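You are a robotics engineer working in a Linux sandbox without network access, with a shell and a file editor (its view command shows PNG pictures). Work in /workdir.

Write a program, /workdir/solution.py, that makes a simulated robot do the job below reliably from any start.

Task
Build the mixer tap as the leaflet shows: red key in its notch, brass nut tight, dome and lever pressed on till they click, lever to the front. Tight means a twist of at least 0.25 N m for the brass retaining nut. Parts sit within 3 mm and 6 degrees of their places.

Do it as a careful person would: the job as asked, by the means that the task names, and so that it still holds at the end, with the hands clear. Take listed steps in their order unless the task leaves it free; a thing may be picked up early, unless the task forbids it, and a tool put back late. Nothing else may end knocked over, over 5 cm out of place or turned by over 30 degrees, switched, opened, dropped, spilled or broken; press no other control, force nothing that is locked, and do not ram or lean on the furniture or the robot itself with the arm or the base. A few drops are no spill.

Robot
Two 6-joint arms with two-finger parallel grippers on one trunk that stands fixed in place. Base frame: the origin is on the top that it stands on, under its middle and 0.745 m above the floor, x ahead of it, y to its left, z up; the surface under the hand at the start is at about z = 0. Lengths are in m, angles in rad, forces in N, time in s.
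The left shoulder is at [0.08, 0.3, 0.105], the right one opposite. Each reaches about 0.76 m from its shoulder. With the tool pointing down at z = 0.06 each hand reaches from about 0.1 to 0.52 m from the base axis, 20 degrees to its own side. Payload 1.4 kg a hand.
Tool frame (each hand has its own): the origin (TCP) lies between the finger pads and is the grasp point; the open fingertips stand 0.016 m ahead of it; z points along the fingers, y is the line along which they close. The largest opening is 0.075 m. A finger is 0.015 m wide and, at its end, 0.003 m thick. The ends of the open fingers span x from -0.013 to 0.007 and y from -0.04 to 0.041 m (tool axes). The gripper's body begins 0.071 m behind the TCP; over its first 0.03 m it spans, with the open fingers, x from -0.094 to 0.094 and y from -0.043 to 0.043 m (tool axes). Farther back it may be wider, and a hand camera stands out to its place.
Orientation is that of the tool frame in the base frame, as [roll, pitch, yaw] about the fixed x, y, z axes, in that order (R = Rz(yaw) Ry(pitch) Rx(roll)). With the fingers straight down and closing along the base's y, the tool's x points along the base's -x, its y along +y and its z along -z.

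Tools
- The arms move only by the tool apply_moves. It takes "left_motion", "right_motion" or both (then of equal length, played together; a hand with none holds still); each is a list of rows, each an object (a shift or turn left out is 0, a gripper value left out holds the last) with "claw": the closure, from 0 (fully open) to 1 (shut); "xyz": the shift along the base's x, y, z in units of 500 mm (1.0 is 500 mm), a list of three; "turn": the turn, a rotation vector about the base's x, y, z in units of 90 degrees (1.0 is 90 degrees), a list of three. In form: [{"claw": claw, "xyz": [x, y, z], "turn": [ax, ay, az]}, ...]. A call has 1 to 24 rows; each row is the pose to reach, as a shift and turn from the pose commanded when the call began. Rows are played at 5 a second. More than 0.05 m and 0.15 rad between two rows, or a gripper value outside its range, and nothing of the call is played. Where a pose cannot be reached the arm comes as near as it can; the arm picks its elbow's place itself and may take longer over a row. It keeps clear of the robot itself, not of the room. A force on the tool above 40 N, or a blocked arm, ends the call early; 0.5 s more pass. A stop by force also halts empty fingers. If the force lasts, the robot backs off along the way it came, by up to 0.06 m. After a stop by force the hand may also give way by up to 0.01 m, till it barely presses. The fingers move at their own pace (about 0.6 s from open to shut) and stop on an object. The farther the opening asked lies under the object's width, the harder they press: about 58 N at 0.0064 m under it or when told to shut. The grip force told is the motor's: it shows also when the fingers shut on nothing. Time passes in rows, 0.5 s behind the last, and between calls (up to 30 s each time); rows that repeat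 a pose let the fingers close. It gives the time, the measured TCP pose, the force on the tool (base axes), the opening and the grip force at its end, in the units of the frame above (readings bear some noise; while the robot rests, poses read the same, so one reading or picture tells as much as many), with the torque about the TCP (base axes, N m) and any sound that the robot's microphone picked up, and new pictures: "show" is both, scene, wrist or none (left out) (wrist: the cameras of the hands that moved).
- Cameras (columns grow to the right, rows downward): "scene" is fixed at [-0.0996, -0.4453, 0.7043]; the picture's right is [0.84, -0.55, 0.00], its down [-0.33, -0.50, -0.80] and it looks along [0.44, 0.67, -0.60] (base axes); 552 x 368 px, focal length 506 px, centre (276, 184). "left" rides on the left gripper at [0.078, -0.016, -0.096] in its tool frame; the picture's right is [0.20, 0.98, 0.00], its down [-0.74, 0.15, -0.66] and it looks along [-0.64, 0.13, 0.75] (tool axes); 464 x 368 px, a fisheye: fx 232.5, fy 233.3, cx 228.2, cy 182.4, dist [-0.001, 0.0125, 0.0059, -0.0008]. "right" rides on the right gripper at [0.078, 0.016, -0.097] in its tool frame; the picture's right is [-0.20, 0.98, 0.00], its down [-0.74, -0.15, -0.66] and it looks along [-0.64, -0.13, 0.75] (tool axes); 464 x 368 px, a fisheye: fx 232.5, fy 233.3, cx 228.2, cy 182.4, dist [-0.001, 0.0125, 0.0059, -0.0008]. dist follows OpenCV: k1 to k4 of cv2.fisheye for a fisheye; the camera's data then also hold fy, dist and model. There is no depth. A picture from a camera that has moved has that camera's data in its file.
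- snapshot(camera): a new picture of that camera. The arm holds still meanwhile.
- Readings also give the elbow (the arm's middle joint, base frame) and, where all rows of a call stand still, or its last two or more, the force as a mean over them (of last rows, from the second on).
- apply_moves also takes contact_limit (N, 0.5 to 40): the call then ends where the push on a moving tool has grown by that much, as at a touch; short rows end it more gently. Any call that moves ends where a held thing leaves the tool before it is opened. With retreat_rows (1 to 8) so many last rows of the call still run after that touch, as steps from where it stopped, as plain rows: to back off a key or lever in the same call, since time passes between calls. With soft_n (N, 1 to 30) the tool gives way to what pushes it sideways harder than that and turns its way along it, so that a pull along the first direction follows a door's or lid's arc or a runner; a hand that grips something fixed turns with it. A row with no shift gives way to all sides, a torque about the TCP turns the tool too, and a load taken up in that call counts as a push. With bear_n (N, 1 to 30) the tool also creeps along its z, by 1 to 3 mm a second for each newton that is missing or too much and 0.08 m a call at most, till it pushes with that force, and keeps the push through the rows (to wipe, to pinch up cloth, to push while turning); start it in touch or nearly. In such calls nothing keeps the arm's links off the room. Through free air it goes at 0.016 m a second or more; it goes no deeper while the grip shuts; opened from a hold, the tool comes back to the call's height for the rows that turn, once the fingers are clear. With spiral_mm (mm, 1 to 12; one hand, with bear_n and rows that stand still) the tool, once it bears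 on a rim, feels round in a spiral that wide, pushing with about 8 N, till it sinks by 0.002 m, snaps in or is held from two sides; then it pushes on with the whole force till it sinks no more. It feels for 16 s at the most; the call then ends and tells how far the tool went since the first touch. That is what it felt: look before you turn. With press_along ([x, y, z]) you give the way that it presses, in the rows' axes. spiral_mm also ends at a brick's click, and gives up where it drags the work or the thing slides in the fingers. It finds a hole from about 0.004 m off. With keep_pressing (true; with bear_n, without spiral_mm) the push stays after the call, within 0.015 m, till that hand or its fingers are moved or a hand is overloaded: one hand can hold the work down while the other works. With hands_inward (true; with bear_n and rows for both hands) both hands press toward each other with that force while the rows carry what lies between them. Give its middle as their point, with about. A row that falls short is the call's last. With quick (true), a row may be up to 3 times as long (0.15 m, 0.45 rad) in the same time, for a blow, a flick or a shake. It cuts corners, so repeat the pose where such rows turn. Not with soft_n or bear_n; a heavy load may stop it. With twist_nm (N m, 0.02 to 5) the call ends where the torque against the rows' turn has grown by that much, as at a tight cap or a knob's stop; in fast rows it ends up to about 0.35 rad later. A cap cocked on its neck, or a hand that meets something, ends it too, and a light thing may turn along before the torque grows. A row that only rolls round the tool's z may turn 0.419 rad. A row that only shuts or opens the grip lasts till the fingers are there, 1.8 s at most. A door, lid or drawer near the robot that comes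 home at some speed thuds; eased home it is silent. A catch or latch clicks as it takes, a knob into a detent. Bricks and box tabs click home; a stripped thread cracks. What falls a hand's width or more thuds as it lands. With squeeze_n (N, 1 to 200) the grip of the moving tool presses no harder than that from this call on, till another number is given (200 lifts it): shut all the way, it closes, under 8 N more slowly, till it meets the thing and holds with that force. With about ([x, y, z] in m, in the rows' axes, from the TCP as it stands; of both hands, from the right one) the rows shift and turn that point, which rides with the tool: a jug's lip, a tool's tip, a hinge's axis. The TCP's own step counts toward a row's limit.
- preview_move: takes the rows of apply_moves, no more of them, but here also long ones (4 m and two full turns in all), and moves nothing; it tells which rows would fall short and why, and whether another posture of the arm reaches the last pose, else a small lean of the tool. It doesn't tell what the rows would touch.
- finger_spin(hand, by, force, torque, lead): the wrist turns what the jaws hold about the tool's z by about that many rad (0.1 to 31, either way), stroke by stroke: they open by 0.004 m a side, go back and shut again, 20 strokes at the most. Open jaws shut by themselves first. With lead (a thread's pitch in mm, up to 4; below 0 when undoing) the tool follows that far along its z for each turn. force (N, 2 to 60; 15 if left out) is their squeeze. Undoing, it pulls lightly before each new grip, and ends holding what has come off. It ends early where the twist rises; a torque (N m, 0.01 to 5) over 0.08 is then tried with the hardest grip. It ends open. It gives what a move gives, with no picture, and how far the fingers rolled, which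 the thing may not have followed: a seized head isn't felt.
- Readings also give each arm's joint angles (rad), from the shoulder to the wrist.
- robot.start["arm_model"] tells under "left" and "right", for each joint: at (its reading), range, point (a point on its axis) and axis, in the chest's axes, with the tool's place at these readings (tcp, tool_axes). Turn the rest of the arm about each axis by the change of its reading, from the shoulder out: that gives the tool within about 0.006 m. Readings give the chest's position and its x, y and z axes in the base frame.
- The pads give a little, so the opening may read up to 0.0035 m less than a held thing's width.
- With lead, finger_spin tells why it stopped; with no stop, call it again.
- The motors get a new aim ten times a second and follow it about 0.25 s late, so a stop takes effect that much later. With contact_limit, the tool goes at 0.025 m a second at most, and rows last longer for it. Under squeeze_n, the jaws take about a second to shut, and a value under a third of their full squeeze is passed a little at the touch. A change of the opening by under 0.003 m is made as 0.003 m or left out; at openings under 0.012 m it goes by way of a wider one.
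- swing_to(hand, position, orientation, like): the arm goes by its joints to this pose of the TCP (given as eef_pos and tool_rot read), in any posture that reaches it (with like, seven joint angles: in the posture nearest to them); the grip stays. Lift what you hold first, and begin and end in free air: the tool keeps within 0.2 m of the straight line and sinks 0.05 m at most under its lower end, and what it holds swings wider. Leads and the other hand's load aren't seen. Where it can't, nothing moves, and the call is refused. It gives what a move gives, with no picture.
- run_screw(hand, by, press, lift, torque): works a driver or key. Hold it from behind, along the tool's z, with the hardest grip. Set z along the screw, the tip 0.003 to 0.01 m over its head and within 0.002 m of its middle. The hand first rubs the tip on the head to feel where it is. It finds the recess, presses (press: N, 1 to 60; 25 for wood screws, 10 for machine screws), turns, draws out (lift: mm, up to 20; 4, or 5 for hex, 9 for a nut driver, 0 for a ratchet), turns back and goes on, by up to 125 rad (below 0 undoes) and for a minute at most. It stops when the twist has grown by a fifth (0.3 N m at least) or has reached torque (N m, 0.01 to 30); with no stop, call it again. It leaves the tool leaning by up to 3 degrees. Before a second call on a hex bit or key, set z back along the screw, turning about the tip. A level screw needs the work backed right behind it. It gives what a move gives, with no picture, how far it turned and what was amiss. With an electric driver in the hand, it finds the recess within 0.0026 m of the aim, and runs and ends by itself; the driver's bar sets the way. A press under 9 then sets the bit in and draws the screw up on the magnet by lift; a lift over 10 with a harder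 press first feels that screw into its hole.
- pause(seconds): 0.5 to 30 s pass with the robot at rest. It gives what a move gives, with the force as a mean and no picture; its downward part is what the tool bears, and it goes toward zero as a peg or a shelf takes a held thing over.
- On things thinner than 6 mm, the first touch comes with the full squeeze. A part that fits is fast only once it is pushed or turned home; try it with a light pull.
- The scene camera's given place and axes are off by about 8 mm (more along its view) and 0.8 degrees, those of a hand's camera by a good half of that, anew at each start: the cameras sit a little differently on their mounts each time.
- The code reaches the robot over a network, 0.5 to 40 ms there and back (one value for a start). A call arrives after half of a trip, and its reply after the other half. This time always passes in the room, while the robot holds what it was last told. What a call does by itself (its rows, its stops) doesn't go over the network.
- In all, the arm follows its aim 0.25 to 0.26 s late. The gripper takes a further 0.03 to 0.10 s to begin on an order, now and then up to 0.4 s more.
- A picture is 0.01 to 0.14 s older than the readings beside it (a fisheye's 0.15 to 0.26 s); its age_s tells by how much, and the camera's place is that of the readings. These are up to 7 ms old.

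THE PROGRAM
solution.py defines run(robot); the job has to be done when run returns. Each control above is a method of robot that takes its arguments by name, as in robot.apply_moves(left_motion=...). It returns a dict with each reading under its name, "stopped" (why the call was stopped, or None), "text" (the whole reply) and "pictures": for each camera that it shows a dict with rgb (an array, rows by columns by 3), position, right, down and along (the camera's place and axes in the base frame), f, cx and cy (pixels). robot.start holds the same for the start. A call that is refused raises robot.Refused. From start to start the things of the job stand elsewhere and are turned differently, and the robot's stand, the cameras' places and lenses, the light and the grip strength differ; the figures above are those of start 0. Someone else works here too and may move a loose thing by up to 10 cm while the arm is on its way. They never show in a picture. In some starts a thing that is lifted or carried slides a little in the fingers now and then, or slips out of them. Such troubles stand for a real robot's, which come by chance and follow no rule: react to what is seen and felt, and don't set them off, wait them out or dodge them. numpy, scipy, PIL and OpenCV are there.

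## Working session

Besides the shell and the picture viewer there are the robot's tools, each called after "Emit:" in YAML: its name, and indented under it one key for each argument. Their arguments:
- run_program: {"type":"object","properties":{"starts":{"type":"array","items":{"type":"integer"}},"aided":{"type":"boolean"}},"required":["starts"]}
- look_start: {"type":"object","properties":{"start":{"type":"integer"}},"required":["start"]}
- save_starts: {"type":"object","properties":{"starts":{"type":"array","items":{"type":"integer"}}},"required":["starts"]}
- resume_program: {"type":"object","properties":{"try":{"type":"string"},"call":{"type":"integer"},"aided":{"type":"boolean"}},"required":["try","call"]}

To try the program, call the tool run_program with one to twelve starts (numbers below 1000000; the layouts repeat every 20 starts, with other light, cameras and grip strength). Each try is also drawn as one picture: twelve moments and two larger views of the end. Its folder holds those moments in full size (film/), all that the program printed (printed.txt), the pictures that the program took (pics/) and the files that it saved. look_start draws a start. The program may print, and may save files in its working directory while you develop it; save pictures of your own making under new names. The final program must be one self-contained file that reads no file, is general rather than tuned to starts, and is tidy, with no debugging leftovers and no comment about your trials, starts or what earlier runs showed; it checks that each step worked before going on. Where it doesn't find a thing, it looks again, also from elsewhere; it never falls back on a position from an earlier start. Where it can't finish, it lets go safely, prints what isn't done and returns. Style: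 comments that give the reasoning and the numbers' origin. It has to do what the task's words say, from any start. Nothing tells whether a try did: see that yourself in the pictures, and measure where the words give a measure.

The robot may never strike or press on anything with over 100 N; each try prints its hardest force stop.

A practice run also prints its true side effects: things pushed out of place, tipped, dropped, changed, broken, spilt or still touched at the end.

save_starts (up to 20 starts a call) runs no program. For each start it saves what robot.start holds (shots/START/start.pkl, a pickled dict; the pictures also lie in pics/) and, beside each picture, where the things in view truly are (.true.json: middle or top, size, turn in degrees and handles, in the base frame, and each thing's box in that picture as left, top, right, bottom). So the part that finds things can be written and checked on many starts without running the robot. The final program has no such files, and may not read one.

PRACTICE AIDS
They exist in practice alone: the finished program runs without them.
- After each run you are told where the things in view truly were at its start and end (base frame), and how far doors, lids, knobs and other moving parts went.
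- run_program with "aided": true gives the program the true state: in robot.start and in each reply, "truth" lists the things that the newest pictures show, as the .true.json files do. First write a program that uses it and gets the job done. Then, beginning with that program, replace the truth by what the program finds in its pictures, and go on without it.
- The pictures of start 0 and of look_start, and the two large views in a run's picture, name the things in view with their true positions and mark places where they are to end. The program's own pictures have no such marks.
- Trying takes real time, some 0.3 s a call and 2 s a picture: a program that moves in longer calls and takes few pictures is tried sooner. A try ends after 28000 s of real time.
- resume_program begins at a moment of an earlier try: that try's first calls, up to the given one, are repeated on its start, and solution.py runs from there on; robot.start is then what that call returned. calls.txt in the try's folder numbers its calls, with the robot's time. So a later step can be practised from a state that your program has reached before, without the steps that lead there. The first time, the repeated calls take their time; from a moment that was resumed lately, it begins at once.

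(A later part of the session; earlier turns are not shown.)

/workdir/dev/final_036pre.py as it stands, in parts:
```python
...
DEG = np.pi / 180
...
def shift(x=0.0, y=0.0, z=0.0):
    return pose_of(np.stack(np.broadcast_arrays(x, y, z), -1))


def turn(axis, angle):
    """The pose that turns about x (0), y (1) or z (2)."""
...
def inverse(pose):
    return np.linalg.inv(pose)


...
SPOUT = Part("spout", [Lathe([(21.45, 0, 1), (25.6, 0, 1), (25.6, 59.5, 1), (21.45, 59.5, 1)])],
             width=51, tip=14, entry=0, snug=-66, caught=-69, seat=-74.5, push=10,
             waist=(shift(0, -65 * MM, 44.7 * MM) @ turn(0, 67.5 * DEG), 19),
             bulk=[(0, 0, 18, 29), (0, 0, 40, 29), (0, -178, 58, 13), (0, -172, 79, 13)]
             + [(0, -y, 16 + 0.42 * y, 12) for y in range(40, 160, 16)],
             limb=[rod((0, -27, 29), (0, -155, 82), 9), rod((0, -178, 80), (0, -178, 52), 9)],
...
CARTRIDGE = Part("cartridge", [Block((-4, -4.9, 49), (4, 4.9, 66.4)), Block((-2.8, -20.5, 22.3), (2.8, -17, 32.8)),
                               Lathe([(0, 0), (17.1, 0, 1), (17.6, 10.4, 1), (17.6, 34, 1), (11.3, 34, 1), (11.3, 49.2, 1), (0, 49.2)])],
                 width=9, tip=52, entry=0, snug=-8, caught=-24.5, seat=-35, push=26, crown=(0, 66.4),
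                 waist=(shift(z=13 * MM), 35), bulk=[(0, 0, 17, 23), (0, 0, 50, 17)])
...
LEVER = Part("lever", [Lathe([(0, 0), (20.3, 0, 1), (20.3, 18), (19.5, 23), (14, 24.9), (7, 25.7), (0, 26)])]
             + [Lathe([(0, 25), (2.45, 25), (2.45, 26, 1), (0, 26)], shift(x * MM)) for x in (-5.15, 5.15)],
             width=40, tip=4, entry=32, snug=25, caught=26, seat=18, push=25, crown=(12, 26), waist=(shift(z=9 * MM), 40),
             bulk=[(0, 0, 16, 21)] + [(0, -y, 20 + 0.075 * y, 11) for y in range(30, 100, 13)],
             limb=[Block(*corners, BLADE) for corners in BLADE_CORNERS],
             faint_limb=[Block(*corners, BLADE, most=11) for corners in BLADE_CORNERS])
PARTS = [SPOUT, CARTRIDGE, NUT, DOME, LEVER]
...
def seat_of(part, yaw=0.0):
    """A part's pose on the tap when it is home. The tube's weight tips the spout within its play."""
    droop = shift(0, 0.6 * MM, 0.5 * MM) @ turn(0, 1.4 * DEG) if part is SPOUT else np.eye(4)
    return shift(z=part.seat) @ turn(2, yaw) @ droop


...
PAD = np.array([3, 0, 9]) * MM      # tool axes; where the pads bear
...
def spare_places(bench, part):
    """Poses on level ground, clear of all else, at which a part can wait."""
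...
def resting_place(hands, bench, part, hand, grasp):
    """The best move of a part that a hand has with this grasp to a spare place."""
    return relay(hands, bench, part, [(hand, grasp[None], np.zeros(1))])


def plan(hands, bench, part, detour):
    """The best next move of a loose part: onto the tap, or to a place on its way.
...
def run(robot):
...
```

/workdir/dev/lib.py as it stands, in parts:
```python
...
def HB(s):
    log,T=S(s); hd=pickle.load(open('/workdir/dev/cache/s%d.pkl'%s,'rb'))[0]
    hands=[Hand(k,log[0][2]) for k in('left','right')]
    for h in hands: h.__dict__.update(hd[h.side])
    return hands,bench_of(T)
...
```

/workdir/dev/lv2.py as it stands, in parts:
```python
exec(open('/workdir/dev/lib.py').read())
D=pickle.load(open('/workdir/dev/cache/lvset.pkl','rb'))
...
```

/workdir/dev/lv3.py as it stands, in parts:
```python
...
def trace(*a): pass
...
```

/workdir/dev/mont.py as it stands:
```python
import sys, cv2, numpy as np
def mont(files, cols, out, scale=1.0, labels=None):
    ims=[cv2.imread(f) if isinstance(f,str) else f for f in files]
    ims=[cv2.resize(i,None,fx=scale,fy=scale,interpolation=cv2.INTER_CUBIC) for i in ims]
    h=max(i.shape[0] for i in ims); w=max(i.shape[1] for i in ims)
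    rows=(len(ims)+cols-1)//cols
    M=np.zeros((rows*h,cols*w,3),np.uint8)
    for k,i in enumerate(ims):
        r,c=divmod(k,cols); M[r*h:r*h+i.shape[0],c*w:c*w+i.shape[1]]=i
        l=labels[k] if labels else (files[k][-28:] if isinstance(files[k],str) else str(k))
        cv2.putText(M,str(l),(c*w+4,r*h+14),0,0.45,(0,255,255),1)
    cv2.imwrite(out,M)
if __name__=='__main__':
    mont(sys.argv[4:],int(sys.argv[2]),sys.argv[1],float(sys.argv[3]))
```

```bash
cd /workdir && grep -E "setback|find sp|find car|plan |meet|DROP|drop|see sp|held" runs/036_start36/trace.txt | cut -c1-150 | head -150; cat dev/lib.py
```

```text
32 find spout [294.6 512.1 16.9 16 0.5 -7.9] 0.45 1.00 T([0.281, 0.423, 0.037], -8.0, 16, -0.036)
32 find cartridge [422.5 79.1 10.4 0 0 180] 0.57 0.74947566 T([0.422, 0.081, 0.043], 178.0, 0, 0.009)
32 plan spout left 1.02 20.00 True False
35 see spout [0.1 -0.8 -1 -0.6 -0.8 -0.9] 0.54 T([0.281, 0.423, 0.037], -8.0, 16, -0.036)
38 see spout [0.4 2.5 0.4 1.1 -0.8 0.4] 0.39 T([0.281, 0.423, 0.037], -8.0, 16, -0.036)
41 see spout [-0.7 0.7 -0 -0 0.7 -0] 0.42 T([0.281, 0.423, 0.037], -8.0, 16, -0.036)
48 held [0.7 0.1 -0.9 1.1 -15.1 0.1] 0.47 T([0.272, 0.415, 0.058], -12.0, 29, -0.034)
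49 !! stopped in row 6 (left hand): the held thing left the tool; the commanded pose is now the  thud 
49 setback stopped in row 6 (left hand): the held thing left the tool
81 find cartridge [422.7 79.1 10.6 0 0 180] 0.61 0.10001543 T([0.422, 0.081, 0.043], 178.0, 0, 0.009)
84 find cartridge [424.2 80.6 12.5 -0 -0 -175] 0.65 0.10315853 T([0.422, 0.081, 0.043], 178.0, 0, 0.009)
87 find cartridge [424.2 82.3 11.4 -0 -0 -165] 0.51 0.5617417 T([0.422, 0.081, 0.043], 178.0, 0, 0.009)
87 find spout [319.3 523.8 37.8 2.5 -91.8 -1.6] 0.47 1.00 T([0.272, 0.446, 0.028], -89.0, 90, -0.006)
101 find spout [318.8 526.1 34.1 3 -90.3 -2.6] 0.42 1.00 T([0.272, 0.446, 0.028], -89.0, 90, -0.006)
101 plan spout left 11.61 91.91 True True
104 see spout [-2.5 3.5 -1.4 1.6 1.4 2.4] 0.48 T([0.272, 0.446, 0.028], -89.0, 90, -0.006)
108 see spout [-0.7 -0.3 0.1 0.2 0.5 0.3] 0.45 T([0.272, 0.446, 0.028], -89.0, 90, -0.006)
111 see spout [3.8 -1.7 -0.1 -0.3 0.6 -1.4] 0.53 T([0.272, 0.446, 0.028], -89.0, 90, -0.006)
117 held [-0.2 -0.1 1.1 -0.8 -3.5 1.1] 0.51 T([0.275, 0.446, 0.069], -85.0, 90, 0.035)
117 meet 11.40 inf
121 held [-0.2 -0.2 -0 -0.4 2.5 -1.9] 0.62 T([0.345, -0.018, 0.312], 114.0, 21, 0.25)
124 see spout [3.6 0.2 8.1 2.7 4.8 1] 0.35 T([0.345, -0.018, 0.312], 114.0, 21, 0.25)
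128 see spout [-1 3 -1.6 0.6 0.1 -0.9] 0.30 T([0.345, -0.018, 0.312], 114.0, 21, 0.25)
131 see spout [0 0.3 -0.9 -0.9 0.9 -0.2] 0.27 T([0.345, -0.018, 0.312], 114.0, 21, 0.25)
134 setback the spout is not where it was
149 meet 11.41 inf
151 held [-0 0 0.2 -0.1 -1 0.6] 0.50 T([0.343, -0.08, 0.317], 108.0, 15, 0.247)
154 see spout [1 0.3 7 0.6 3.1 -0.8] 0.28 T([0.343, -0.081, 0.318], 108.0, 15, 0.248)
157 setback the spout is not where it was
209 find spout [322.3 530.6 38.7 4.7 -91.3 -2.7] 0.49 1.00 T([0.277, 0.452, 0.028], -88.0, 90, -0.006)
209 find cartridge [422.5 79.1 10.3 0 0 180] 0.60 0.088205114 T([0.422, 0.081, 0.043], 178.0, 0, 0.009)
212 find cartridge [422.5 79.1 10.3 0 0 180] 0.60 0.5531391 T([0.422, 0.081, 0.043], 178.0, 0, 0.009)
225 find spout [322.9 532 34.7 2.9 -91 -0.5] 0.44 1.00 T([0.277, 0.452, 0.028], -88.0, 90, -0.006)
225 plan spout left 9.69 88.09 True True
228 see spout [-1.8 1.9 0.3 -0.9 1.1 1.3] 0.49 T([0.277, 0.452, 0.028], -88.0, 90, -0.006)
230 see spout [-0.2 -0 0.2 -0 0 -0] 0.52 T([0.277, 0.452, 0.028], -88.0, 90, -0.006)
232 see spout [-0.7 0.7 -0.1 0.5 -0.5 0.4] 0.44 T([0.277, 0.452, 0.028], -88.0, 90, -0.006)
237 held [-0.1 -0 -0.2 -0.4 -2.6 0.5] 0.62 T([0.276, 0.452, 0.07], -77.0, 89, 0.036)
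237 meet 8.94 inf
241 held [0 -0.1 0.3 -0.1 -1.5 0.4] 0.40 T([0.349, 0.072, 0.249], 150.0, 13, 0.192)
244 see spout [3.6 -4.5 8.7 -0.5 2.1 1.2] 0.23 T([0.348, 0.072, 0.248], 150.0, 13, 0.191)
247 setback the spout is not where it was
263 meet 10.09 inf
265 held [-0.3 -0.1 -0.5 -1 0.8 -0.4] 0.40 T([0.417, -0.009, 0.231], 138.0, 9, 0.172)
268 see spout [-0.7 -7.7 -3.6 -4.7 -3.9 4] 0.25 T([0.417, -0.009, 0.231], 138.0, 9, 0.172)
271 setback the spout is not where it was
287 !! stopped in row 17 (left hand): the held thing left the tool; the commanded pose is now the thud 
287 setback stopped in row 17 (left hand): the held thing left the tool
318 find cartridge [423 79.4 10.1 -0 -0 -170] 0.59 0.107657366 T([0.422, 0.081, 0.043], 178.0, 0, 0.009)
321 find cartridge [421.5 78.3 10.6 0 0 180] 0.59 0.5950375 T([0.422, 0.081, 0.043], 178.0, 0, 0.009)
321 find spout [489.6 145.2 7.7 -2.1 -29.5 -172.1] 0.48 1.00 T([0.48, 0.237, 0.028], -174.0, 16, -0.045)
334 find spout [486.6 162.2 65.1 -0.3 176.6 -23.7] 0.51 1.00 T([0.48, 0.237, 0.028], -174.0, 16, -0.045)
334 plan spout left 8.43 166.05 True True
337 see spout [1.3 -0.7 2.7 -1 1.2 2.1] 0.47 T([0.48, 0.237, 0.028], -174.0, 16, -0.045)
340 see spout [0.4 1.3 -0.9 -0.1 -0 0.1] 0.31 T([0.48, 0.237, 0.028], -174.0, 16, -0.045)
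342 see spout [0 0.1 -0 0.2 -0.4 -1.3] 0.41 T([0.48, 0.237, 0.028], -174.0, 16, -0.045)
345 setback the jaws shut to 0 mm on the spout
377 find spout [488.6 164.1 65 -3.1 175.8 -27.9] 0.44 1.00 T([0.48, 0.237, 0.028], -174.0, 16, -0.045)
377 find cartridge [422.8 79.5 10.7 -0 -0 -170] 0.61 0.14775634 T([0.422, 0.081, 0.043], 178.0, 0, 0.009)
380 find cartridge [422.8 79.5 10.7 0 0 180] 0.61 0.6061134 T([0.422, 0.081, 0.043], 178.0, 0, 0.009)
393 find spout [489.6 147 9.9 5.8 -26.9 -174.1] 0.46 1.00 T([0.48, 0.237, 0.028], -174.0, 16, -0.045)
393 plan spout left 10.96 32.00 True False
396 see spout [-0.8 -1.6 -0.7 0.3 2.8 0.1] 0.51 T([0.48, 0.237, 0.028], -174.0, 16, -0.045)
399 see spout [-0.4 -0.2 0.1 -0.1 0.4 0] 0.50 T([0.48, 0.237, 0.028], -174.0, 16, -0.045)
403 see spout [-0.8 -0.7 0.8 -1.2 0.2 -0.7] 0.53 T([0.48, 0.237, 0.028], -174.0, 16, -0.045)
410 held [-0.3 -0 0.1 0.5 3.8 -0.4] 0.71 T([0.474, 0.25, 0.059], -176.0, 20, -0.022)
412 held [-0.5 0.1 0.4 0.1 -0.1 -0] 0.72 T([0.378, 0.252, 0.218], 142.0, 1, 0.17)
418 held [0.1 0 -0.7 0.1 1.8 -0] 0.73 T([0.379, 0.25, 0.203], 143.0, 2, 0.154)
423 held [0.5 -0.1 0.3 -0 -1.8 -0] 0.69 T([0.379, 0.251, 0.197], 143.0, 4, 0.145)
432 held [0.4 -0.1 -0.3 -0.2 0.2 0.2] 0.66 T([0.381, 0.25, 0.193], 143.0, 2, 0.144)
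505 plan cartridge left 3.10 28.00 True False
508 setback the cartridge is not where it was
541 find cartridge [430.6 -9.7 10.5 0 0 175] 0.48 0.37699863 T([0.43, -0.008, 0.043], 175.0, 0, 0.009)
541 plan cartridge left 4.36 32.00 True False
558 held [0.9 0.1 0.5 -0.1 1 0.1] 0.59 T([0.428, -0.006, 0.09], 175.0, 0, 0.056)
559 DROP cartridge 15 16
559 setback dropped on purpose
590 find cartridge [330.3 187.2 112.3 2.1 3.6 -90.6] 0.25 1.00 T([0.321, 0.202, 0.162], -117.0, 59, 0.124)
590 setback the cartridge cannot be made out
620 find cartridge [330.6 185 111.6 0.1 0.5 -90.7] 0.27 1.00 T([0.321, 0.202, 0.162], -117.0, 59, 0.124)
623 find cartridge [330.6 185 111.6 0.1 0.5 -90.7] 0.27 1.00 T([0.321, 0.202, 0.162], -117.0, 59, 0.124)
626 find cartridge [330.6 185 111.6 0.1 0.5 -90.7] 0.27 1.00 T([0.321, 0.202, 0.162], -117.0, 59, 0.124)
630 find cartridge [330.6 185 111.6 0.1 0.5 -90.7] 0.27 1.00 T([0.321, 0.202, 0.162], -117.0, 59, 0.124)
633 find cartridge [330.6 185 111.6 0.1 0.5 -90.7] 0.27 1.00 T([0.321, 0.202, 0.162], -117.0, 59, 0.124)
633 setback the cartridge cannot be made out
663 find cartridge [331.4 185.4 111.4 0.1 0.5 -90.7] 0.25 1.00 T([0.321, 0.202, 0.162], -117.0, 59, 0.124)
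666 find cartridge [331.4 185.4 111.4 0.1 0.5 -90.7] 0.25 1.00 T([0.321, 0.202, 0.162], -117.0, 59, 0.124)
666 setback the cartridge cannot be made out
696 find cartridge [331.3 186.7 112.4 2.6 2.5 -90.7] 0.26 1.00 T([0.321, 0.202, 0.162], -117.0, 59, 0.124)
699 find cartridge [330.3 183.9 113.5 0.3 0.5 -90.7] 0.20 1.00 T([0.321, 0.202, 0.162], -117.0, 59, 0.124)
702 find cartridge [330.3 183.9 113.5 0.3 0.5 -90.7] 0.20 1.00 T([0.321, 0.202, 0.162], -117.0, 59, 0.124)
706 find cartridge [330.3 183.9 113.5 0.3 0.5 -90.7] 0.20 1.00 T([0.321, 0.202, 0.162], -117.0, 59, 0.124)
709 find cartridge [330.3 183.9 113.5 0.3 0.5 -90.7] 0.20 1.00 T([0.321, 0.202, 0.162], -117.0, 59, 0.124)
709 setback the cartridge cannot be made out
739 find cartridge [331 185.6 111.7 0.1 0.4 -90.7] 0.24 1.00 T([0.321, 0.202, 0.162], -117.0, 59, 0.124)
742 find cartridge [331 185.6 111.7 0.1 0.4 -90.7] 0.24 1.00 T([0.321, 0.202, 0.162], -117.0, 59, 0.124)
747 find cartridge [331 185.6 111.7 0.1 0.4 -90.7] 0.24 1.00 T([0.321, 0.202, 0.162], -117.0, 59, 0.124)
750 find cartridge [331 185.6 111.7 0.1 0.4 -90.7] 0.24 1.00 T([0.321, 0.202, 0.162], -117.0, 59, 0.124)
753 find cartridge [331 185.6 111.7 0.1 0.4 -90.7] 0.24 1.00 T([0.321, 0.202, 0.162], -117.0, 59, 0.124)
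753 setback the cartridge cannot be made out
784 find cartridge [331.1 186.5 111.9 1.9 2.3 -90.7] 0.25 1.00 T([0.321, 0.202, 0.162], -117.0, 59, 0.124)
788 find cartridge [327.6 184.6 135.1 -1.5 -3.2 -90.6] 0.21 1.00 T([0.321, 0.202, 0.162], -117.0, 59, 0.124)
792 find cartridge [327.6 184.6 135.1 -1.5 -3.2 -90.6] 0.21 1.00 T([0.321, 0.202, 0.162], -117.0, 59, 0.124)
795 find cartridge [327.6 184.6 135.1 -1.5 -3.2 -90.6] 0.21 1.00 T([0.321, 0.202, 0.162], -117.0, 59, 0.124)
798 find cartridge [327.6 184.6 135.1 -1.5 -3.2 -90.6] 0.21 1.00 T([0.321, 0.202, 0.162], -117.0, 59, 0.124)
798 setback the cartridge cannot be made out
import glob,pickle,json,sys,time
sys.path.insert(0,'/workdir/dev')
from mont import mont
for _f in sorted(glob.glob('/workdir/src/*.py')): exec(compile(open(_f).read(),_f,'exec'))
np.set_printoptions(precision=4,suppress=True,linewidth=170)
def L(run):
    return pickle.load(open(glob.glob('/workdir/runs/%03d*/log.pkl'%run)[0] if isinstance(run,int) else '/workdir/runs/%s/log.pkl'%run,'rb'))
def state(log,i):
    while 'left_eef_pos' not in log[i][2]: i-=1
    return log[i][2]
def read_pose(r,h): return pose_of(r[h+'_eef_pos'],Rotation.from_euler('xyz',r[h+'_tool_rot']).as_matrix())
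def V(log,i,cam=None):
    d=log[i][2]['pictures']; cam=cam or list(d)[0]; v=View(d[cam])
    if cam!='scene':
        s=state(log,i); v.hand=cam; v.reading=read_pose(s,cam); v.tool=v.reading; v.opening=s[cam+'_gripper_width']; v.mount=inverse(v.reading)@v.pose
    return v
def gam(im,g=0.7): return (255*(im/255.)**g).astype(np.uint8)
def draw(v,pts=(),centre=None,half=None,out=400,g=0.7,rot=None):
    """pts: list of Nx3 base-frame arrays; upright crop about centre (+-half m) or the whole picture"""
    cols=[(0,255,0),(0,0,255),(255,128,0),(0,255,255),(255,0,255)]
    if centre is None:
        s=out/368; im=cv2.resize(gam(v.rgb[...,::-1],g),None,fx=s,fy=s,interpolation=cv2.INTER_CUBIC); f=lambda P:(v.project(P)+.5)*s-.5
    else:
        T=np.array(centre,float); a=unit(T-v.eye); r=unit(np.cross(a,UP)); d=np.cross(a,r); res=2*half/out; D=length(T-v.eye)
        x,y=np.meshgrid((np.arange(out)-out/2)*res,(np.arange(out)-out/2)*res)
        im=gam(sample(v.rgb,v.project(T+x[...,None]*r+y[...,None]*d),cv2.INTER_CUBIC)[...,::-1],g).copy()
        f=lambda P:np.c_[(P-v.eye)@r,(P-v.eye)@d]/((P-v.eye)@a)[:,None]*D/res+out/2
    for k,P in enumerate(pts):
        if len(P):
            for u in f(np.asarray(P)):
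                if np.abs(u).max()<5000: cv2.circle(im,(int(u[0]*16),int(u[1]*16)),12,cols[k%5],-1,cv2.LINE_AA,4)
    if centre is None and v.hand and rot is not False: im=cv2.rotate(im,cv2.ROTATE_180)
    return im
def outline(v,shape,pose,px=4,hiding=()):
    back=inverse(pose); e=carry(back,v.eye)
    return carry(pose,seen_contours(shape,e,px*length(e)/v.focal[0],[(o,back@p) for o,p in hiding])[0])
def start(s): return [('start',{},pickle.load(open('/workdir/shots/%d/start.pkl'%s,'rb')))]
def HV(log,i,hands,cam=None):
    v=V(log,i,cam); v.hand=hands[v.hand]; v.hand.place(v); v.i=i; return v
def calib(log,idx,st=None):
    hands={h:Hand(h,st or log[0][2]) for h in('left','right')}
    views=[HV(log,i,hands,h) for i in idx for h in (log[i][2].get('pictures') or {}) if h!='scene']
    q=[hd.find_mount([v for v in views if v.hand is hd][:6]) for hd in hands.values()]
    return hands,views,q,calibrate(list(hands.values()),views)
NAMES={'granite offcut with the tap body':'tap','swivel spout':'spout','tap cartridge':'cartridge','brass retaining nut':'nut','chrome dome':'dome','tap lever':'lever','tap kit board':'board','mixer tap leaflet':'leaflet'}
def true_poses(things):
    o={}
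    for t in things:
        n=NAMES.get(t['name']); c=np.array(t['centre']); Y=turn(2,t['yaw']*DEG)
        if n=='tap': o[n]=shift(c[0],c[1],t['foot_top_z'][1])@Y@shift(y=0.0453)
        elif n=='spout': o[n]=shift(*c)@Y@turn(0,t['tilt']*DEG)@shift(0,0.081,-0.0455)
        elif n=='board': o[n]=shift(c[0],c[1],0.009)@Y@turn(2,np.pi/2)
        elif n=='leaflet': o[n]=shift(c[0],c[1],0)@Y
        elif n: o[n]=shift(*c)@Y@shift(0,{'lever':.0405,'cartridge':.0015}.get(n,0),-{'lever':.0158,'cartridge':.0337,'nut':.007,'dome':.0142}[n])
    return o
def S(s):
    log=pickle.load(open(glob.glob('/workdir/runs/00[789]_start%d/log.pkl'%s)[0],'rb'))
    T={}
    for l in log: T.update(true_poses(l[2].get('truth',[])))
    return log,T
def SC(s,fresh=False):
    """calibrated survey of start s (cached poses)"""
    import os
    log,T=S(s); idx=[i for i,l in enumerate(log) if l[2].get('pictures')]; f='/workdir/dev/cache/s%d.pkl'%s
    if fresh or not os.path.exists(f):
        hands,views,q,n=calib(log,idx); os.makedirs('/workdir/dev/cache',exist_ok=True)
        pickle.dump(({k:h.__dict__ for k,h in hands.items()},[v.pose for v in views],q,n),open(f,'wb'))
    hd,poses,q,n=pickle.load(open(f,'rb'))
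    hands={k:Hand(k,log[0][2]) for k in hd}
    for k in hd: hands[k].__dict__.update(hd[k])
    views=[HV(log,i,hands,h) for i in idx for h in log[i][2]['pictures'] if h!='scene']
    for v,p in zip(views,poses): v.pose=p; v.tool=p@inverse(v.hand.mount)
    return hands,views,T,(q,n)
def ST(f):
    d=pickle.load(open('/workdir/runs/'+f,'rb')); hands={}
    for hd in d['hands']:
        h=Hand.__new__(Hand); h.failures=[]; h.__dict__.update(hd); hands[h.side]=h
    return hands,d
def mm(g): return (np.asarray(g)*np.repeat([1000,57.3],3)[:len(g)]).round(1)
def pics(log): return [i for i,l in enumerate(log) if l[2].get('pictures')]

BY={p.name:p for p in PARTS}
def bench_of(T):
    b=Bench(); b.board=T['board']; b.tap=T['tap']; b.loose={P:T[P.name] for P in PARTS}; return b
def HB(s):
    log,T=S(s); hd=pickle.load(open('/workdir/dev/cache/s%d.pkl'%s,'rb'))[0]
    hands=[Hand(k,log[0][2]) for k in('left','right')]
    for h in hands: h.__dict__.update(hd[h.side])
    return hands,bench_of(T)
def R(run):
    """log, hands and the latest state of a run"""
    log=L(run); fs=sorted(glob.glob('/workdir/runs/%s/state*.pkl'%run),key=lambda f:int(f.split('state')[-1][:-4]))
    return log,ST(fs[0].split('runs/')[1])[0]
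def TT(log,i):
    T={}
    for l in log[:i+1]: T.update(true_poses(l[2].get('truth',[])))
    return T
def RS(run):
    """calibrated first survey of a full run (cached)"""
    import os
    log=L(run); idx=pics(log)[:13]; f='/workdir/dev/cache/%s.pkl'%run
    if not os.path.exists(f):
        hands={h:Hand(h,log[0][2]) for h in('left','right')}
        views=[HV(log,i,hands,h) for i in idx for h in log[i][2]['pictures'] if h!='scene']
        q=[hd.find_mount([v for v in views if v.hand is hd]) for hd in hands.values()]; n=calibrate(list(hands.values()),views)
        pickle.dump(({k:h.__dict__ for k,h in hands.items()},[v.pose for v in views],q,n),open(f,'wb'))
    hd,poses,q,n=pickle.load(open(f,'rb'))
    hands={k:Hand(k,log[0][2]) for k in hd}
    for k in hd: hands[k].__dict__.update(hd[k])
    views=[HV(log,i,hands,h) for i in idx for h in log[i][2]['pictures'] if h!='scene']
    for v,p in zip(views,poses): v.pose=p; v.tool=p@inverse(v.hand.mount)
    return hands,views,TT(log,idx[-1]),(q,n)
def SS_(s): return SC(int(s)) if str(s).isdigit() else RS(s)
Hand.failures=()
```

```bash
cd /workdir && cat > dev/spiv.py <<'E'
exec(open('/workdir/dev/lib.py').read())
import re,os
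for d in sorted(glob.glob('/workdir/runs/03[1-6]_*')+glob.glob('/workdir/runs/02[679]_*')):
    f=d+'/trace.txt'
    if not os.path.exists(f): continue
    lines=open(f).read().split('\n'); run=os.path.basename(d)
    out=[];on=False;head=None
    for l in lines:
        w=l.split()
        if len(w)<2: continue
        if w[1]=='plan':
            if on: break
            on=w[2]=='spout'; 
            if on: out.append('lean'+w[5][:2]+' '+w[3][0])
        elif on and w[1]=='held':
            g=[float(x) for x in l[l.index('[')+1:l.index(']')].split()]; out.append('%.0f/%.0f'%(g[4],g[5]))
        elif on and w[1]=='STATE' and head is None:
            try:
                g=pickle.load(open(d+'/state%s.pkl'%w[0],'rb'))['grip']
                if g: head=np.degrees(np.arctan2(-g[2][1,0],g[2][1,1]))
            except Exception as e: pass
        elif on and w[1] in('setback','DROP'): out.append(' '.join(w[1:])[:60]); break
        elif on and w[1]=='lower': break
    s=int(run.split('start')[1]) if 'start' in run and run.split('start')[1].isdigit() else -1
    print('%2d'%(s%20),run,'head',None if head is None else round(head),' '.join(out))
E
OMP_NUM_THREADS=1 python3 dev/spiv.py | sort -n
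```

```text
 0 027_start0 head 67 lean20 l -2/-0 setback stopped in row 4 (left hand): the held thing left th
 1 026_start1 head -96 lean[2 l 0/1 0/1 -0/0 0/-0
 1 027_start1 head -96 lean24 l -1/1 1/1 0/0 0/0
 3 027_start3 head 120 lean24 l -2/0 1/-0 0/-0 -0/-0
 4 026_start4 head -98 lean[2 r 0/-1 0/-0 2/2 0/0
 5 027_start5 head -61 lean24 l 1/-0 2/-0 0/0 0/0
 6 026_start6 head 135 lean[1 l -10/8 0/-3 -0/0 0/-1
 6 027_start6 head None lean20 l -14/7 -0/-2
 7 027_start7 head -61 lean20 l -0/-1 0/-1 0/1 -0/0
 8 027_start8 head -52 lean24 l -0/0 -0/0 0/0 0/0
 9 027_start9 head -119 lean24 l -0/0 0/-0 0/0 0/0
10 026_start10 head -121 lean[2 l 6/-1 0/1 -0/-2 -0/-0
11 027_start11 head 60 lean20 l -0/-0 1/1 -0/0 0/0
12 027_start12 head -113 lean20 l 2/-1 -1/0 1/0 1/0
13 026_start13 head 118 lean[1 l 0/-2 0/-0 0/-0 -0/-0
18 026_start18 head 59 lean[6 l 0/-1 -0/0 -0/-0 -0/0
18 027_start18 head None lean20 l setback stopped in row 3 (left hand): the held thing left th
19 027_start19 head -112 lean16 l -0/1 0/-1 0/0 0/-0Traceback (most recent call last):
  File "/workdir/dev/spiv.py", line 14, in <module>
    if on: out.append('lean'+w[5][:2]+' '+w[3][0])
                             ~^^^
IndexError: list index out of range
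```

```bash
cd /workdir && sed -i "s/out.append('lean'+w\[5\]\[:2\]+' '+w\[3\]\[0\])/out.append(' '.join(w[3:6]))/" dev/spiv.py && OMP_NUM_THREADS=1 python3 dev/spiv.py | sort -n | cut -c1-170
```

```text
 0 027_start0 head 67 left 1.49 20.00 -2/-0 setback stopped in row 4 (left hand): the held thing left th
 0 029_start0 head None left
 0 031_start20 head None left 1.51 20.00 4/3 setback the spout has slipped in the fingers
 0 032_start40 head 60 left 1.75 20.00 -0/-0 DROP spout 9 12
 1 026_start1 head -96 left 3.71 [262.5 0/1 0/1 -0/0 0/-0
 1 027_start1 head -96 left 3.72 24.00 -1/1 1/1 0/0 0/0
 1 031_start21 head -97 left 3.70 20.00 -0/1 0/1 -0/0 -0/-0
 1 032_start41 head -97 left 3.73 24.00 -0/0 0/1 0/0 -0/0
 1 036_start41 head -97 left 3.69 24.00 -0/0 DROP spout 11 15
 2 029_start2 head None left 0/1 DROP spout 8 12
 2 031_start22 head -67 left 0.66 20.00 0/0 -0/-0 0/1 0/-0
 2 032_start42 head -64 left 0.64 20.00 0/3 -0/-1 -0/0 1/-0
 3 027_start3 head 120 left 2.76 24.00 -2/0 1/-0 0/-0 -0/-0
 3 031_start23 head 120 left 2.79 24.00 -0/0 -0/-2 -1/1 0/-0
 3 032_start43 head 119 left 2.69 24.00 1/-2 -0/0 -1/1 -1/1
 3 036_start43 head 118 left 2.73 24.00 1/-2 DROP spout 5 9
 4 026_start4 head -98 right 4.73 [262.5 0/-1 0/-0 2/2 0/0
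 4 029_start4 head None right -0/0 DROP spout 8 12
 4 031_start24 head None left 3.64 16.00 -2/0 setback the spout has slipped in the fingers
 4 034_start44 head None left 3.67 16.00 -17/5 -0/1
 4 035_start44 head -113 right 7.19 36.00 3/-0 -0/1 -0/-0 0/-1
 5 027_start5 head -61 left 1.09 24.00 1/-0 2/-0 0/0 0/0
 5 031_start25 head -60 left 1.08 24.00 -0/-0 -0/-1 -1/0 1/-0
 5 035_start45 head -60 left 1.12 24.00 6/-0 -1/-1 0/-0 0/-0
 5 036_start45 head -60 left 1.09 24.00 5/-0 DROP spout 3 7
 6 026_start6 head 135 left 5.07 [127.5 -10/8 0/-3 -0/0 0/-1
 6 027_start6 head None left 4.84 20.00 -14/7 -0/-2
 6 031_start26 head None left 4.79 20.00 -17/7 0/-1
 6 034_start46 head 127 left 4.79 20.00 1/-0 -0/-0 0/-0 0/-0
 7 027_start7 head -61 left 0.93 20.00 -0/-1 0/-1 0/1 -0/0
 7 029_start7 head None left 13/-1 DROP spout 16 19
 7 031_start27 head -60 left 0.93 20.00 12/-0 2/-0 -0/-0 0/-0
 7 034_start47 head -60 left 0.89 20.00 -0/-0 20/-0 -2/0 0/0
 8 027_start8 head -52 left 3.05 24.00 -0/0 -0/0 0/0 0/0
 8 031_start28 head -53 left 3.05 24.00 0/-0 -1/-0 -0/-0 1/0
 8 034_start48 head -54 left 2.99 24.00 2/-1 2/0 -1/-0 2/0
 9 027_start9 head -119 left 1.03 24.00 -0/0 0/-0 0/0 0/0
 9 031_start29 head -119 left 1.03 24.00 -0/0 0/-0 0/0 0/-0
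 9 034_start49 head -120 left 1.02 24.00 -0/0 1/0 0/0 0/-0
 9 035_start49 head -119 left 1.04 24.00 -1/0 0/0 0/0 0/-0
 9 036_start49 head -119 left 1.04 24.00 -0/1 DROP spout 8 12
10 026_start10 head -121 left 5.26 [240 6/-1 0/1 -0/-2 -0/-0
10 029_start10 head None left
10 031_start30 head -118 left 5.35 28.00 8/2 12/-0 0/0 -2/0
10 035_start50 head -119 left 5.36 28.00 -0/0 10/0 0/0 -0/3
11 027_start11 head 60 left 2.34 20.00 -0/-0 1/1 -0/0 0/0
11 031_start31 head 59 left 2.11 20.00 -1/-1 -3/1 -0/0 -0/0
11 035_start51 head 61 left 2.03 20.00 -0/0 0/0 -0/-0 -0/-0
12 027_start12 head -113 left 1.30 20.00 2/-1 -1/0 1/0 1/0
12 032_start32 head None left 1.25 20.00 setback stopped in row 1 (left hand): the held thing left th
13 026_start13 head 118 left 2.24 [120 0/-2 0/-0 0/-0 -0/-0
13 029_start13 head None left -8/-1 DROP spout 16 20
13 032_start33 head 136 left 1.98 16.00 -2/1 DROP spout 14 18
13 035_start53 head 136 left 1.89 16.00 -0/0 0/2 -0/0 0/-0
14 029_start14 head None left 0/2 DROP spout 8 12
14 032_start34 head -112 left 0.62 20.00 -0/0 0/1 -0/-0 0/0
15 029_start15 head None left -0/-0 DROP spout 7 11
15 032_start35 head 121 left 1.85 20.00 -0/0 -5/-1 setback the spout has slipped too far in the fingers
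16 029_start16 head None left -6/-1 DROP spout 10 14
16 032_start36 head None left 1.02 20.00 -16/2 DROP spout 3 7
16 036_start36 head None left 1.02 20.00 -15/0 setback stopped in row 6 (left hand): the held thing left th
17 029_start17 head None left 0/0 DROP spout 7 11
17 032_start37 head -127 left 3.75 32.00 -1/1 -0/-0 0/0 2/-0
18 026_start18 head 59 left 4.14 [60 0/-1 -0/0 -0/-0 -0/0
18 027_start18 head None left 4.14 20.00 setback stopped in row 3 (left hand): the held thing left th
18 032_start38 head 58 left 4.11 20.00 -3/-2 DROP spout 3 7
19 027_start19 head -112 left 3.16 16.00 -0/1 0/-1 0/0 0/-0
19 032_start39 head -119 left 3.33 24.00 -0/0 -1/-1 -0/-0 1/0
19 036_start39 head -120 left 3.29 24.00 -0/0 DROP spout 20 24
```

```bash
cd /workdir && cat src/10_math.py && ls runs/036_start36/state* | head -30 && ls dev/cache
```

```text
import collections
import copy
import functools
import itertools

import cv2
import numpy as np
from scipy.spatial.transform import Rotation

MM = 0.001
DEG = np.pi / 180
UP = np.array([0.0, 0.0, 1.0])


class Setback(Exception):
    """A step did not work out; the text says what was seen or felt."""


# Pictures that show nothing usable can also end in an error of the numerics.
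MISHAPS = (Setback, ArithmeticError, LookupError, ValueError, cv2.error)


# ---------------------------------------------------------------- poses
# A pose is a 4 x 4 matrix. All helpers also take stacks of them.

def pose_of(position=(0, 0, 0), rotation=None):
    position = np.asarray(position, float)
    rotation = np.eye(3) if rotation is None else rotation
    pose = np.zeros(np.broadcast_shapes(position.shape[:-1], rotation.shape[:-2]) + (4, 4))
    pose[..., :3, :3], pose[..., :3, 3], pose[..., 3, 3] = rotation, position, 1
    return pose


def shift(x=0.0, y=0.0, z=0.0):
    return pose_of(np.stack(np.broadcast_arrays(x, y, z), -1))


def turn(axis, angle):
    """The pose that turns about x (0), y (1) or z (2)."""
    i, j = (axis + 1) % 3, (axis + 2) % 3
    pose = np.tile(np.eye(4), np.shape(angle) + (1, 1))
    pose[..., i, i] = pose[..., j, j] = np.cos(angle)
    pose[..., j, i], pose[..., i, j] = np.sin(angle), -np.sin(angle)
    return pose


def twist(values):
    """The pose for a shift (first three values) and a rotation vector."""
    values = np.asarray(values, float)
    return pose_of(values[:3], cv2.Rodrigues(values[3:].copy())[0])


def inverse(pose):
    return np.linalg.inv(pose)


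def carry(pose, points):
    return np.asarray(points, float) @ np.swapaxes(pose[..., :3, :3], -1, -2) + pose[..., None, :3, 3] \
        if np.ndim(points) > 1 else pose[..., :3, :3] @ np.asarray(points, float) + pose[..., :3, 3]


def gap(start, goal):
    """Shift and rotation vector from one pose to another, in base axes."""
    spin = Rotation.from_matrix(goal[:3, :3] @ start[:3, :3].T).as_rotvec()
    return np.r_[goal[:3, 3] - start[:3, 3], spin]


def moved(pose, change):
    """The pose after a change as gap() gives it."""
    return pose_of(pose[:3, 3] + change[:3], twist(change)[:3, :3] @ pose[:3, :3])


def blend(start, goal, steps):
    change = gap(start, goal)
    return np.array([moved(start, change * k / steps) for k in range(1, steps + 1)])


def yaw_of(pose):
    return np.arctan2(pose[1, 0] - pose[0, 1], pose[0, 0] + pose[1, 1])


def lean_of(pose):
    return np.arccos(np.clip(pose[2, 2], -1, 1))


def wrap(angle):
    return (angle + np.pi) % (2 * np.pi) - np.pi


def unit(vectors):
    return vectors / (np.linalg.norm(vectors, axis=-1, keepdims=True) + 1e-12)


def length(vectors):
    return np.linalg.norm(vectors, axis=-1)


# ---------------------------------------------------------------- arm kinematics
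# Link sizes and joint ranges are those of robot.start["arm_model"], with the
# angles counted from the posture "upper arm upright, fingers straight down".

FINGERS_DOWN = turn(1, np.pi)
SHOULDER = np.array([0.02, 0.0, 0.105])
UPPER_ARM = 0.264
FOREARM = np.array([0.245, 0.0, 0.06])
WRIST_DROP = 0.074
WRIST_TO_TCP = np.array([0.044, 0.0, 0.1663])
JOINT_LOW = np.array([-2.58, -1.536, -1.3, -3.107, -1.536, -2.059])     # the elbow is straight at -1.33
JOINT_HIGH = np.array([2.58, 2.059, 1.483, -0.035, 1.536, 2.059])


def links(foot, joints):
    """Poses of the five joints from the shoulder on, and of the tool, at these angles."""
    q = np.moveaxis(np.asarray(joints, float), -1, 0)
    shoulder = shift(*foot) @ turn(2, q[0]) @ shift(*SHOULDER) @ turn(1, q[1])
    elbow = shoulder @ shift(z=UPPER_ARM) @ turn(1, q[2])
    pitch = elbow @ shift(*FOREARM) @ turn(1, q[3])
    side = pitch @ shift(z=-WRIST_DROP) @ turn(0, q[4])
    roll = side @ turn(2, q[5])
    return shoulder, elbow, pitch, side, roll, roll @ FINGERS_DOWN @ shift(*WRIST_TO_TCP)


def tool_at(foot, joints):
    return links(foot, joints)[-1]


def weight_torques(joints):
    """Roughly what the arm's weight loads each joint with (N m): 7 N each at elbow, wrist and hand."""
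    frames = links(np.zeros(3), joints)
    weights = [frames[1][..., :3, 3], frames[2][..., :3, 3], carry(frames[5], (-0.02, 0, -0.11))]
    torques = np.zeros(np.shape(joints))
    for k, axis in enumerate((1, 1, 1, 0, 2)):
        for centre in weights[min(k, 2):]:
            torques[..., k + 1] += 7 * (np.cross(UP, centre - frames[k][..., :3, 3]) * frames[k][..., :3, axis]).sum(-1)
    return torques


def jacobian(joints, point):
    """Shift of a point (from the foot) and turn of the tool for each joint's turn."""
    frames = (np.eye(4),) + links(np.zeros(3), joints)
    axes = np.array([frame[:3, axis] for frame, axis in zip(frames, (2, 1, 1, 1, 0, 2))])
    return np.hstack([np.cross(axes, point - np.array(frames)[:6, :3, 3]), axes]).T


def joints_for(foot, tool):
    """Joint angles (elbow up) for a tool pose; the elbow is straight where that is too far away."""
    centre = carry(tool, -WRIST_TO_TCP) - foot
    swing = np.arctan2(centre[..., 1], centre[..., 0])
    r = turn(2, -swing) @ tool @ FINGERS_DOWN
    pitch = np.arctan2(r[..., 0, 2], r[..., 2, 2])
    side = -np.arcsin(np.clip(r[..., 1, 2], -1, 1))
    roll = np.arctan2(r[..., 1, 0], r[..., 1, 1])
    out = np.hypot(centre[..., 0], centre[..., 1]) + WRIST_DROP * np.sin(pitch) - SHOULDER[0]
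    high = centre[..., 2] + WRIST_DROP * np.cos(pitch) - SHOULDER[2]
    fore = length(FOREARM)
    bend = np.arccos(np.clip((out ** 2 + high ** 2 - UPPER_ARM ** 2 - fore ** 2) / (2 * UPPER_ARM * fore), -1, 1))
    lift = np.arctan2(out, high) - np.arctan2(fore * np.sin(bend), UPPER_ARM + fore * np.cos(bend))
    elbow = bend - np.arctan2(FOREARM[0], FOREARM[2])
    return np.stack([swing, lift, elbow, pitch - lift - elbow, side, roll], -1)


def joint_room(joints, straightest=JOINT_LOW[2]):
    """Least distance of any joint from its end stop; negative where out of reach."""
    return np.minimum(np.minimum(joints - JOINT_LOW, JOINT_HIGH - joints).min(-1), joints[..., 2] - straightest)


def leaning(heading, lean):
    """Tool orientation whose fingers lean from straight down toward a heading.

    The jaws then close level, and the camera looks from the near side.
    """
    return turn(2, heading) @ turn(1, -np.asarray(lean)) @ FINGERS_DOWN
runs/036_start36/state101.pkl
runs/036_start36/state117.pkl
runs/036_start36/state149.pkl
runs/036_start36/state172.pkl
runs/036_start36/state225.pkl
runs/036_start36/state237.pkl
runs/036_start36/state263.pkl
runs/036_start36/state286.pkl
runs/036_start36/state334.pkl
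runs/036_start36/state393.pkl
runs/036_start36/state410.pkl
runs/036_start36/state461.pkl
runs/036_start36/state477.pkl
runs/036_start36/state541.pkl
runs/036_start36/state558.pkl
runs/036_start36/state590.pkl
runs/036_start36/state633.pkl
runs/036_start36/state666.pkl
runs/036_start36/state709.pkl
runs/036_start36/state753.pkl
runs/036_start36/state798.pkl
026_start4.pkl
027_start0.pkl
031_start20.pkl
031_start27.pkl
drop_029_start0_138.pkl
drop_029_start0_189.pkl
drop_029_start0_227.pkl
drop_029_start0_274.pkl
drop_029_start0_38.pkl
drop_029_start0_88.pkl
drop_029_start10_135.pkl
drop_029_start10_183.pkl
drop_029_start10_229.pkl
drop_029_start10_32.pkl
drop_029_start10_76.pkl
drop_029_start13_128.pkl
drop_029_start13_181.pkl
drop_029_start13_227.pkl
drop_029_start13_275.pkl
drop_029_start13_32.pkl
drop_029_start13_80.pkl
drop_029_start14_138.pkl
drop_029_start14_186.pkl
drop_029_start14_229.pkl
drop_029_start14_273.pkl
drop_029_start14_35.pkl
drop_029_start14_89.pkl
drop_029_start15_126.pkl
drop_029_start15_172.pkl
drop_029_start15_216.pkl
drop_029_start15_264.pkl
drop_029_start15_32.pkl
drop_029_start15_78.pkl
drop_029_start16_125.pkl
drop_029_start16_171.pkl
drop_029_start16_222.pkl
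drop_029_start16_274.pkl
drop_029_start16_32.pkl
drop_029_start16_78.pkl
drop_029_start17_122.pkl
drop_029_start17_167.pkl
drop_029_start17_211.pkl
drop_029_start17_254.pkl
drop_029_start17_32.pkl
drop_029_start17_77.pkl
drop_029_start2_113.pkl
drop_029_start2_159.pkl
drop_029_start2_216.pkl
drop_029_start2_262.pkl
drop_029_start2_32.pkl
drop_029_start2_68.pkl
drop_029_start4_122.pkl
drop_029_start4_170.pkl
drop_029_start4_214.pkl
drop_029_start4_262.pkl
drop_029_start4_32.pkl
drop_029_start4_76.pkl
drop_029_start7_126.pkl
drop_029_start7_172.pkl
drop_029_start7_223.pkl
drop_029_start7_271.pkl
drop_029_start7_32.pkl
drop_029_start7_80.pkl
drops.pkl
fall_027_start0.pkl
fall_031_start20.pkl
fall_031_start27.pkl
fallen0.pkl
fallen1.pkl
held.pkl
levercases.pkl
lvgood.pkl
lvset.pkl
lvtap.pkl
r4.pkl
s0.pkl
s1.pkl
s10.pkl
s11.pkl
s12.pkl
s13.pkl
s14.pkl
s15.pkl
s16.pkl
s17.pkl
s18.pkl
s19.pkl
s2.pkl
s3.pkl
s4.pkl
s5.pkl
s6.pkl
s7.pkl
s8.pkl
s9.pkl
```

```bash
cd /workdir && cat > dev/tput.py <<'E'
exec(open('/workdir/dev/lib.py').read())
# for each layout and part: planned grasp, pivoted by some angles -> is there a resting place?
for s in range(20):
    hands,b=HB(s)
    row=[]
    for part in (SPOUT,LEVER,CARTRIDGE):
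        bb=copy.copy(b); bb.loose=dict(b.loose); bb.fitted={}
        for p in PARTS[:PARTS.index(part)]:
            bb.loose.pop(p); bb.fitted[p]=seat_of(p)
        try: mv=plan(hands,bb,part,4)
        except Setback as e: row.append('noplan'); continue
        bb.loose.pop(part); held=inverse(mv.grasp); o=''
        for a in (-45,-30,-15,0,15,30,45):
            h=shift(*PAD)@turn(1,a*DEG)@shift(*-PAD)@held
            c=resting_place(hands,bb,part,mv.hand,inverse(h)).cost
            o+=' %3.0f'%c
        row.append('%s n=%3d h=%4.0f'%(part.name[:3],len(spare_places(bb,part)),np.degrees(np.arctan2(-held[1,0],held[1,1])))+o)
    print(s,' | '.join(row),flush=True)
E
time OMP_NUM_THREADS=1 python3 dev/tput.py
```

```text
0 spo n=598 h=  68   1   1   1   1   1 inf inf | lev n=1238 h=  82   2   1   1   1   1  12 inf | car n=1536 h=  90 inf   2   1   1   2   2   3
1 spo n=189 h=-105   4   3   2   2   3   4   5 | lev n=768 h=  90   3   3   3   3   3   4 inf | car n=984 h= 180   3   2   2   2   3   3   3
2 spo n=157 h= -67   3   2   1   1   1   2   3 | lev n=729 h=  82   5   4   4   4   4   4 inf | car n=1044 h=  -0   3   2   2   2   2   2   6
3 spo n=262 h= 120   2   1   1   1   1 inf inf | lev n=933 h=  82   2   1   1   1   1 inf inf | car n=1368 h= 180   2   1   1   1   2   2 inf
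4 spo n=354 h= 128   6   3   2   2   2 inf inf | lev n=770 h=  82   2   2   2   2   2   3 inf | car n=1140 h=  -0   2   2   1   2   2   2   3
5 spo n=171 h= -60   3   2   1   1   1   1   1 | lev n=777 h= 105   3   3   4   4 inf inf inf | car n=1260 h= 180   4   4   2   2   2   3   3
6 spo n=231 h= 128   1   1   2   2   2 inf inf | lev n=806 h=  68   3   3   3   3   3 inf inf | car n=1152 h= -90   3   2   1   2   3   4   6
7 spo n=365 h= -60   4   3   1   1   1   1   1 | lev n=980 h= 112   3   3   3   3 inf inf inf | car n=1404 h=  90   3   3   2   2   3   3   3
8 spo n=605 h= -53   4   3   2   2   2   2   3 | lev n=1248 h=  90  12  10   9   8   9   9 inf | car n=1632 h=  -0   3   1   1   1   1   1   4
9 spo n=433 h=-120   5   2   1   1   1   2   6 | lev n=966 h=  90   5   5   4   4   5   5 inf | car n=1152 h= -90   4   4   4   4   4   4   5
10 spo n=138 h=-112   2   2   4   4   4   5   5 | lev n=723 h= -90   2   2   2   1   2   7 inf | car n=1128 h=  -0   3   2   2   2   2   3   3
11 spo n=454 h=  60   1   1   1   1   1 inf inf | lev n=1137 h=  82   2   1   1   1   1 inf inf | car n=1596 h=  -0   2   2   2   3   4  13 inf
12 spo n=211 h=-112   4   2   1   1   1   2   2 | lev n=720 h=  90   5   2   1   1   1   1 inf | car n=1020 h= 180   2   2   2   2   3   4 inf
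13 spo n=286 h= 135   1   1   1   1   1 inf inf | lev n=925 h=  98   2   2   2   2   2 inf inf | car n=1224 h=  90   4   2   2   2   2   2   5
14 spo n=139 h=-112   4   2   1   1   1   2   3 | lev n=754 h=  90   4   3   2   2   2   2 inf | car n=1152 h= 180   3   3   2   3   4   5   8
15 spo n=256 h= 120   3   2   1   2   2 inf inf | lev n=855 h= 105   4   2   2   2   2 inf inf | car n=1080 h=  90   4   3   2   2   2   3   6
16 spo n=286 h=  60   3   2   1   2   2 inf inf | lev n=860 h=  82   4   2   1   1   2 inf inf | car n=1092 h=  90   6   3   1   1   1   1   5
17 spo n=185 h=-120   3   3   2   4   1   2 inf | lev n=664 h=  90   3   2   2   2   3   4 inf | car n=984 h=  -0   2   2   2   3   3   3  12
18 spo n=401 h=  60   1   2   2   2   2 inf inf | noplan | car n=1512 h=  -0   4   3   3   3   3   4 inf
19 spo n=368 h=-112   3   2   1   1   1   1   2 | lev n=949 h= 105   1   1   1   1 inf inf inf | car n=1320 h=  90   3   3   1   1   1   2   2
real	2m18.902s
user	2m14.532s
sys	0m4.010s
```

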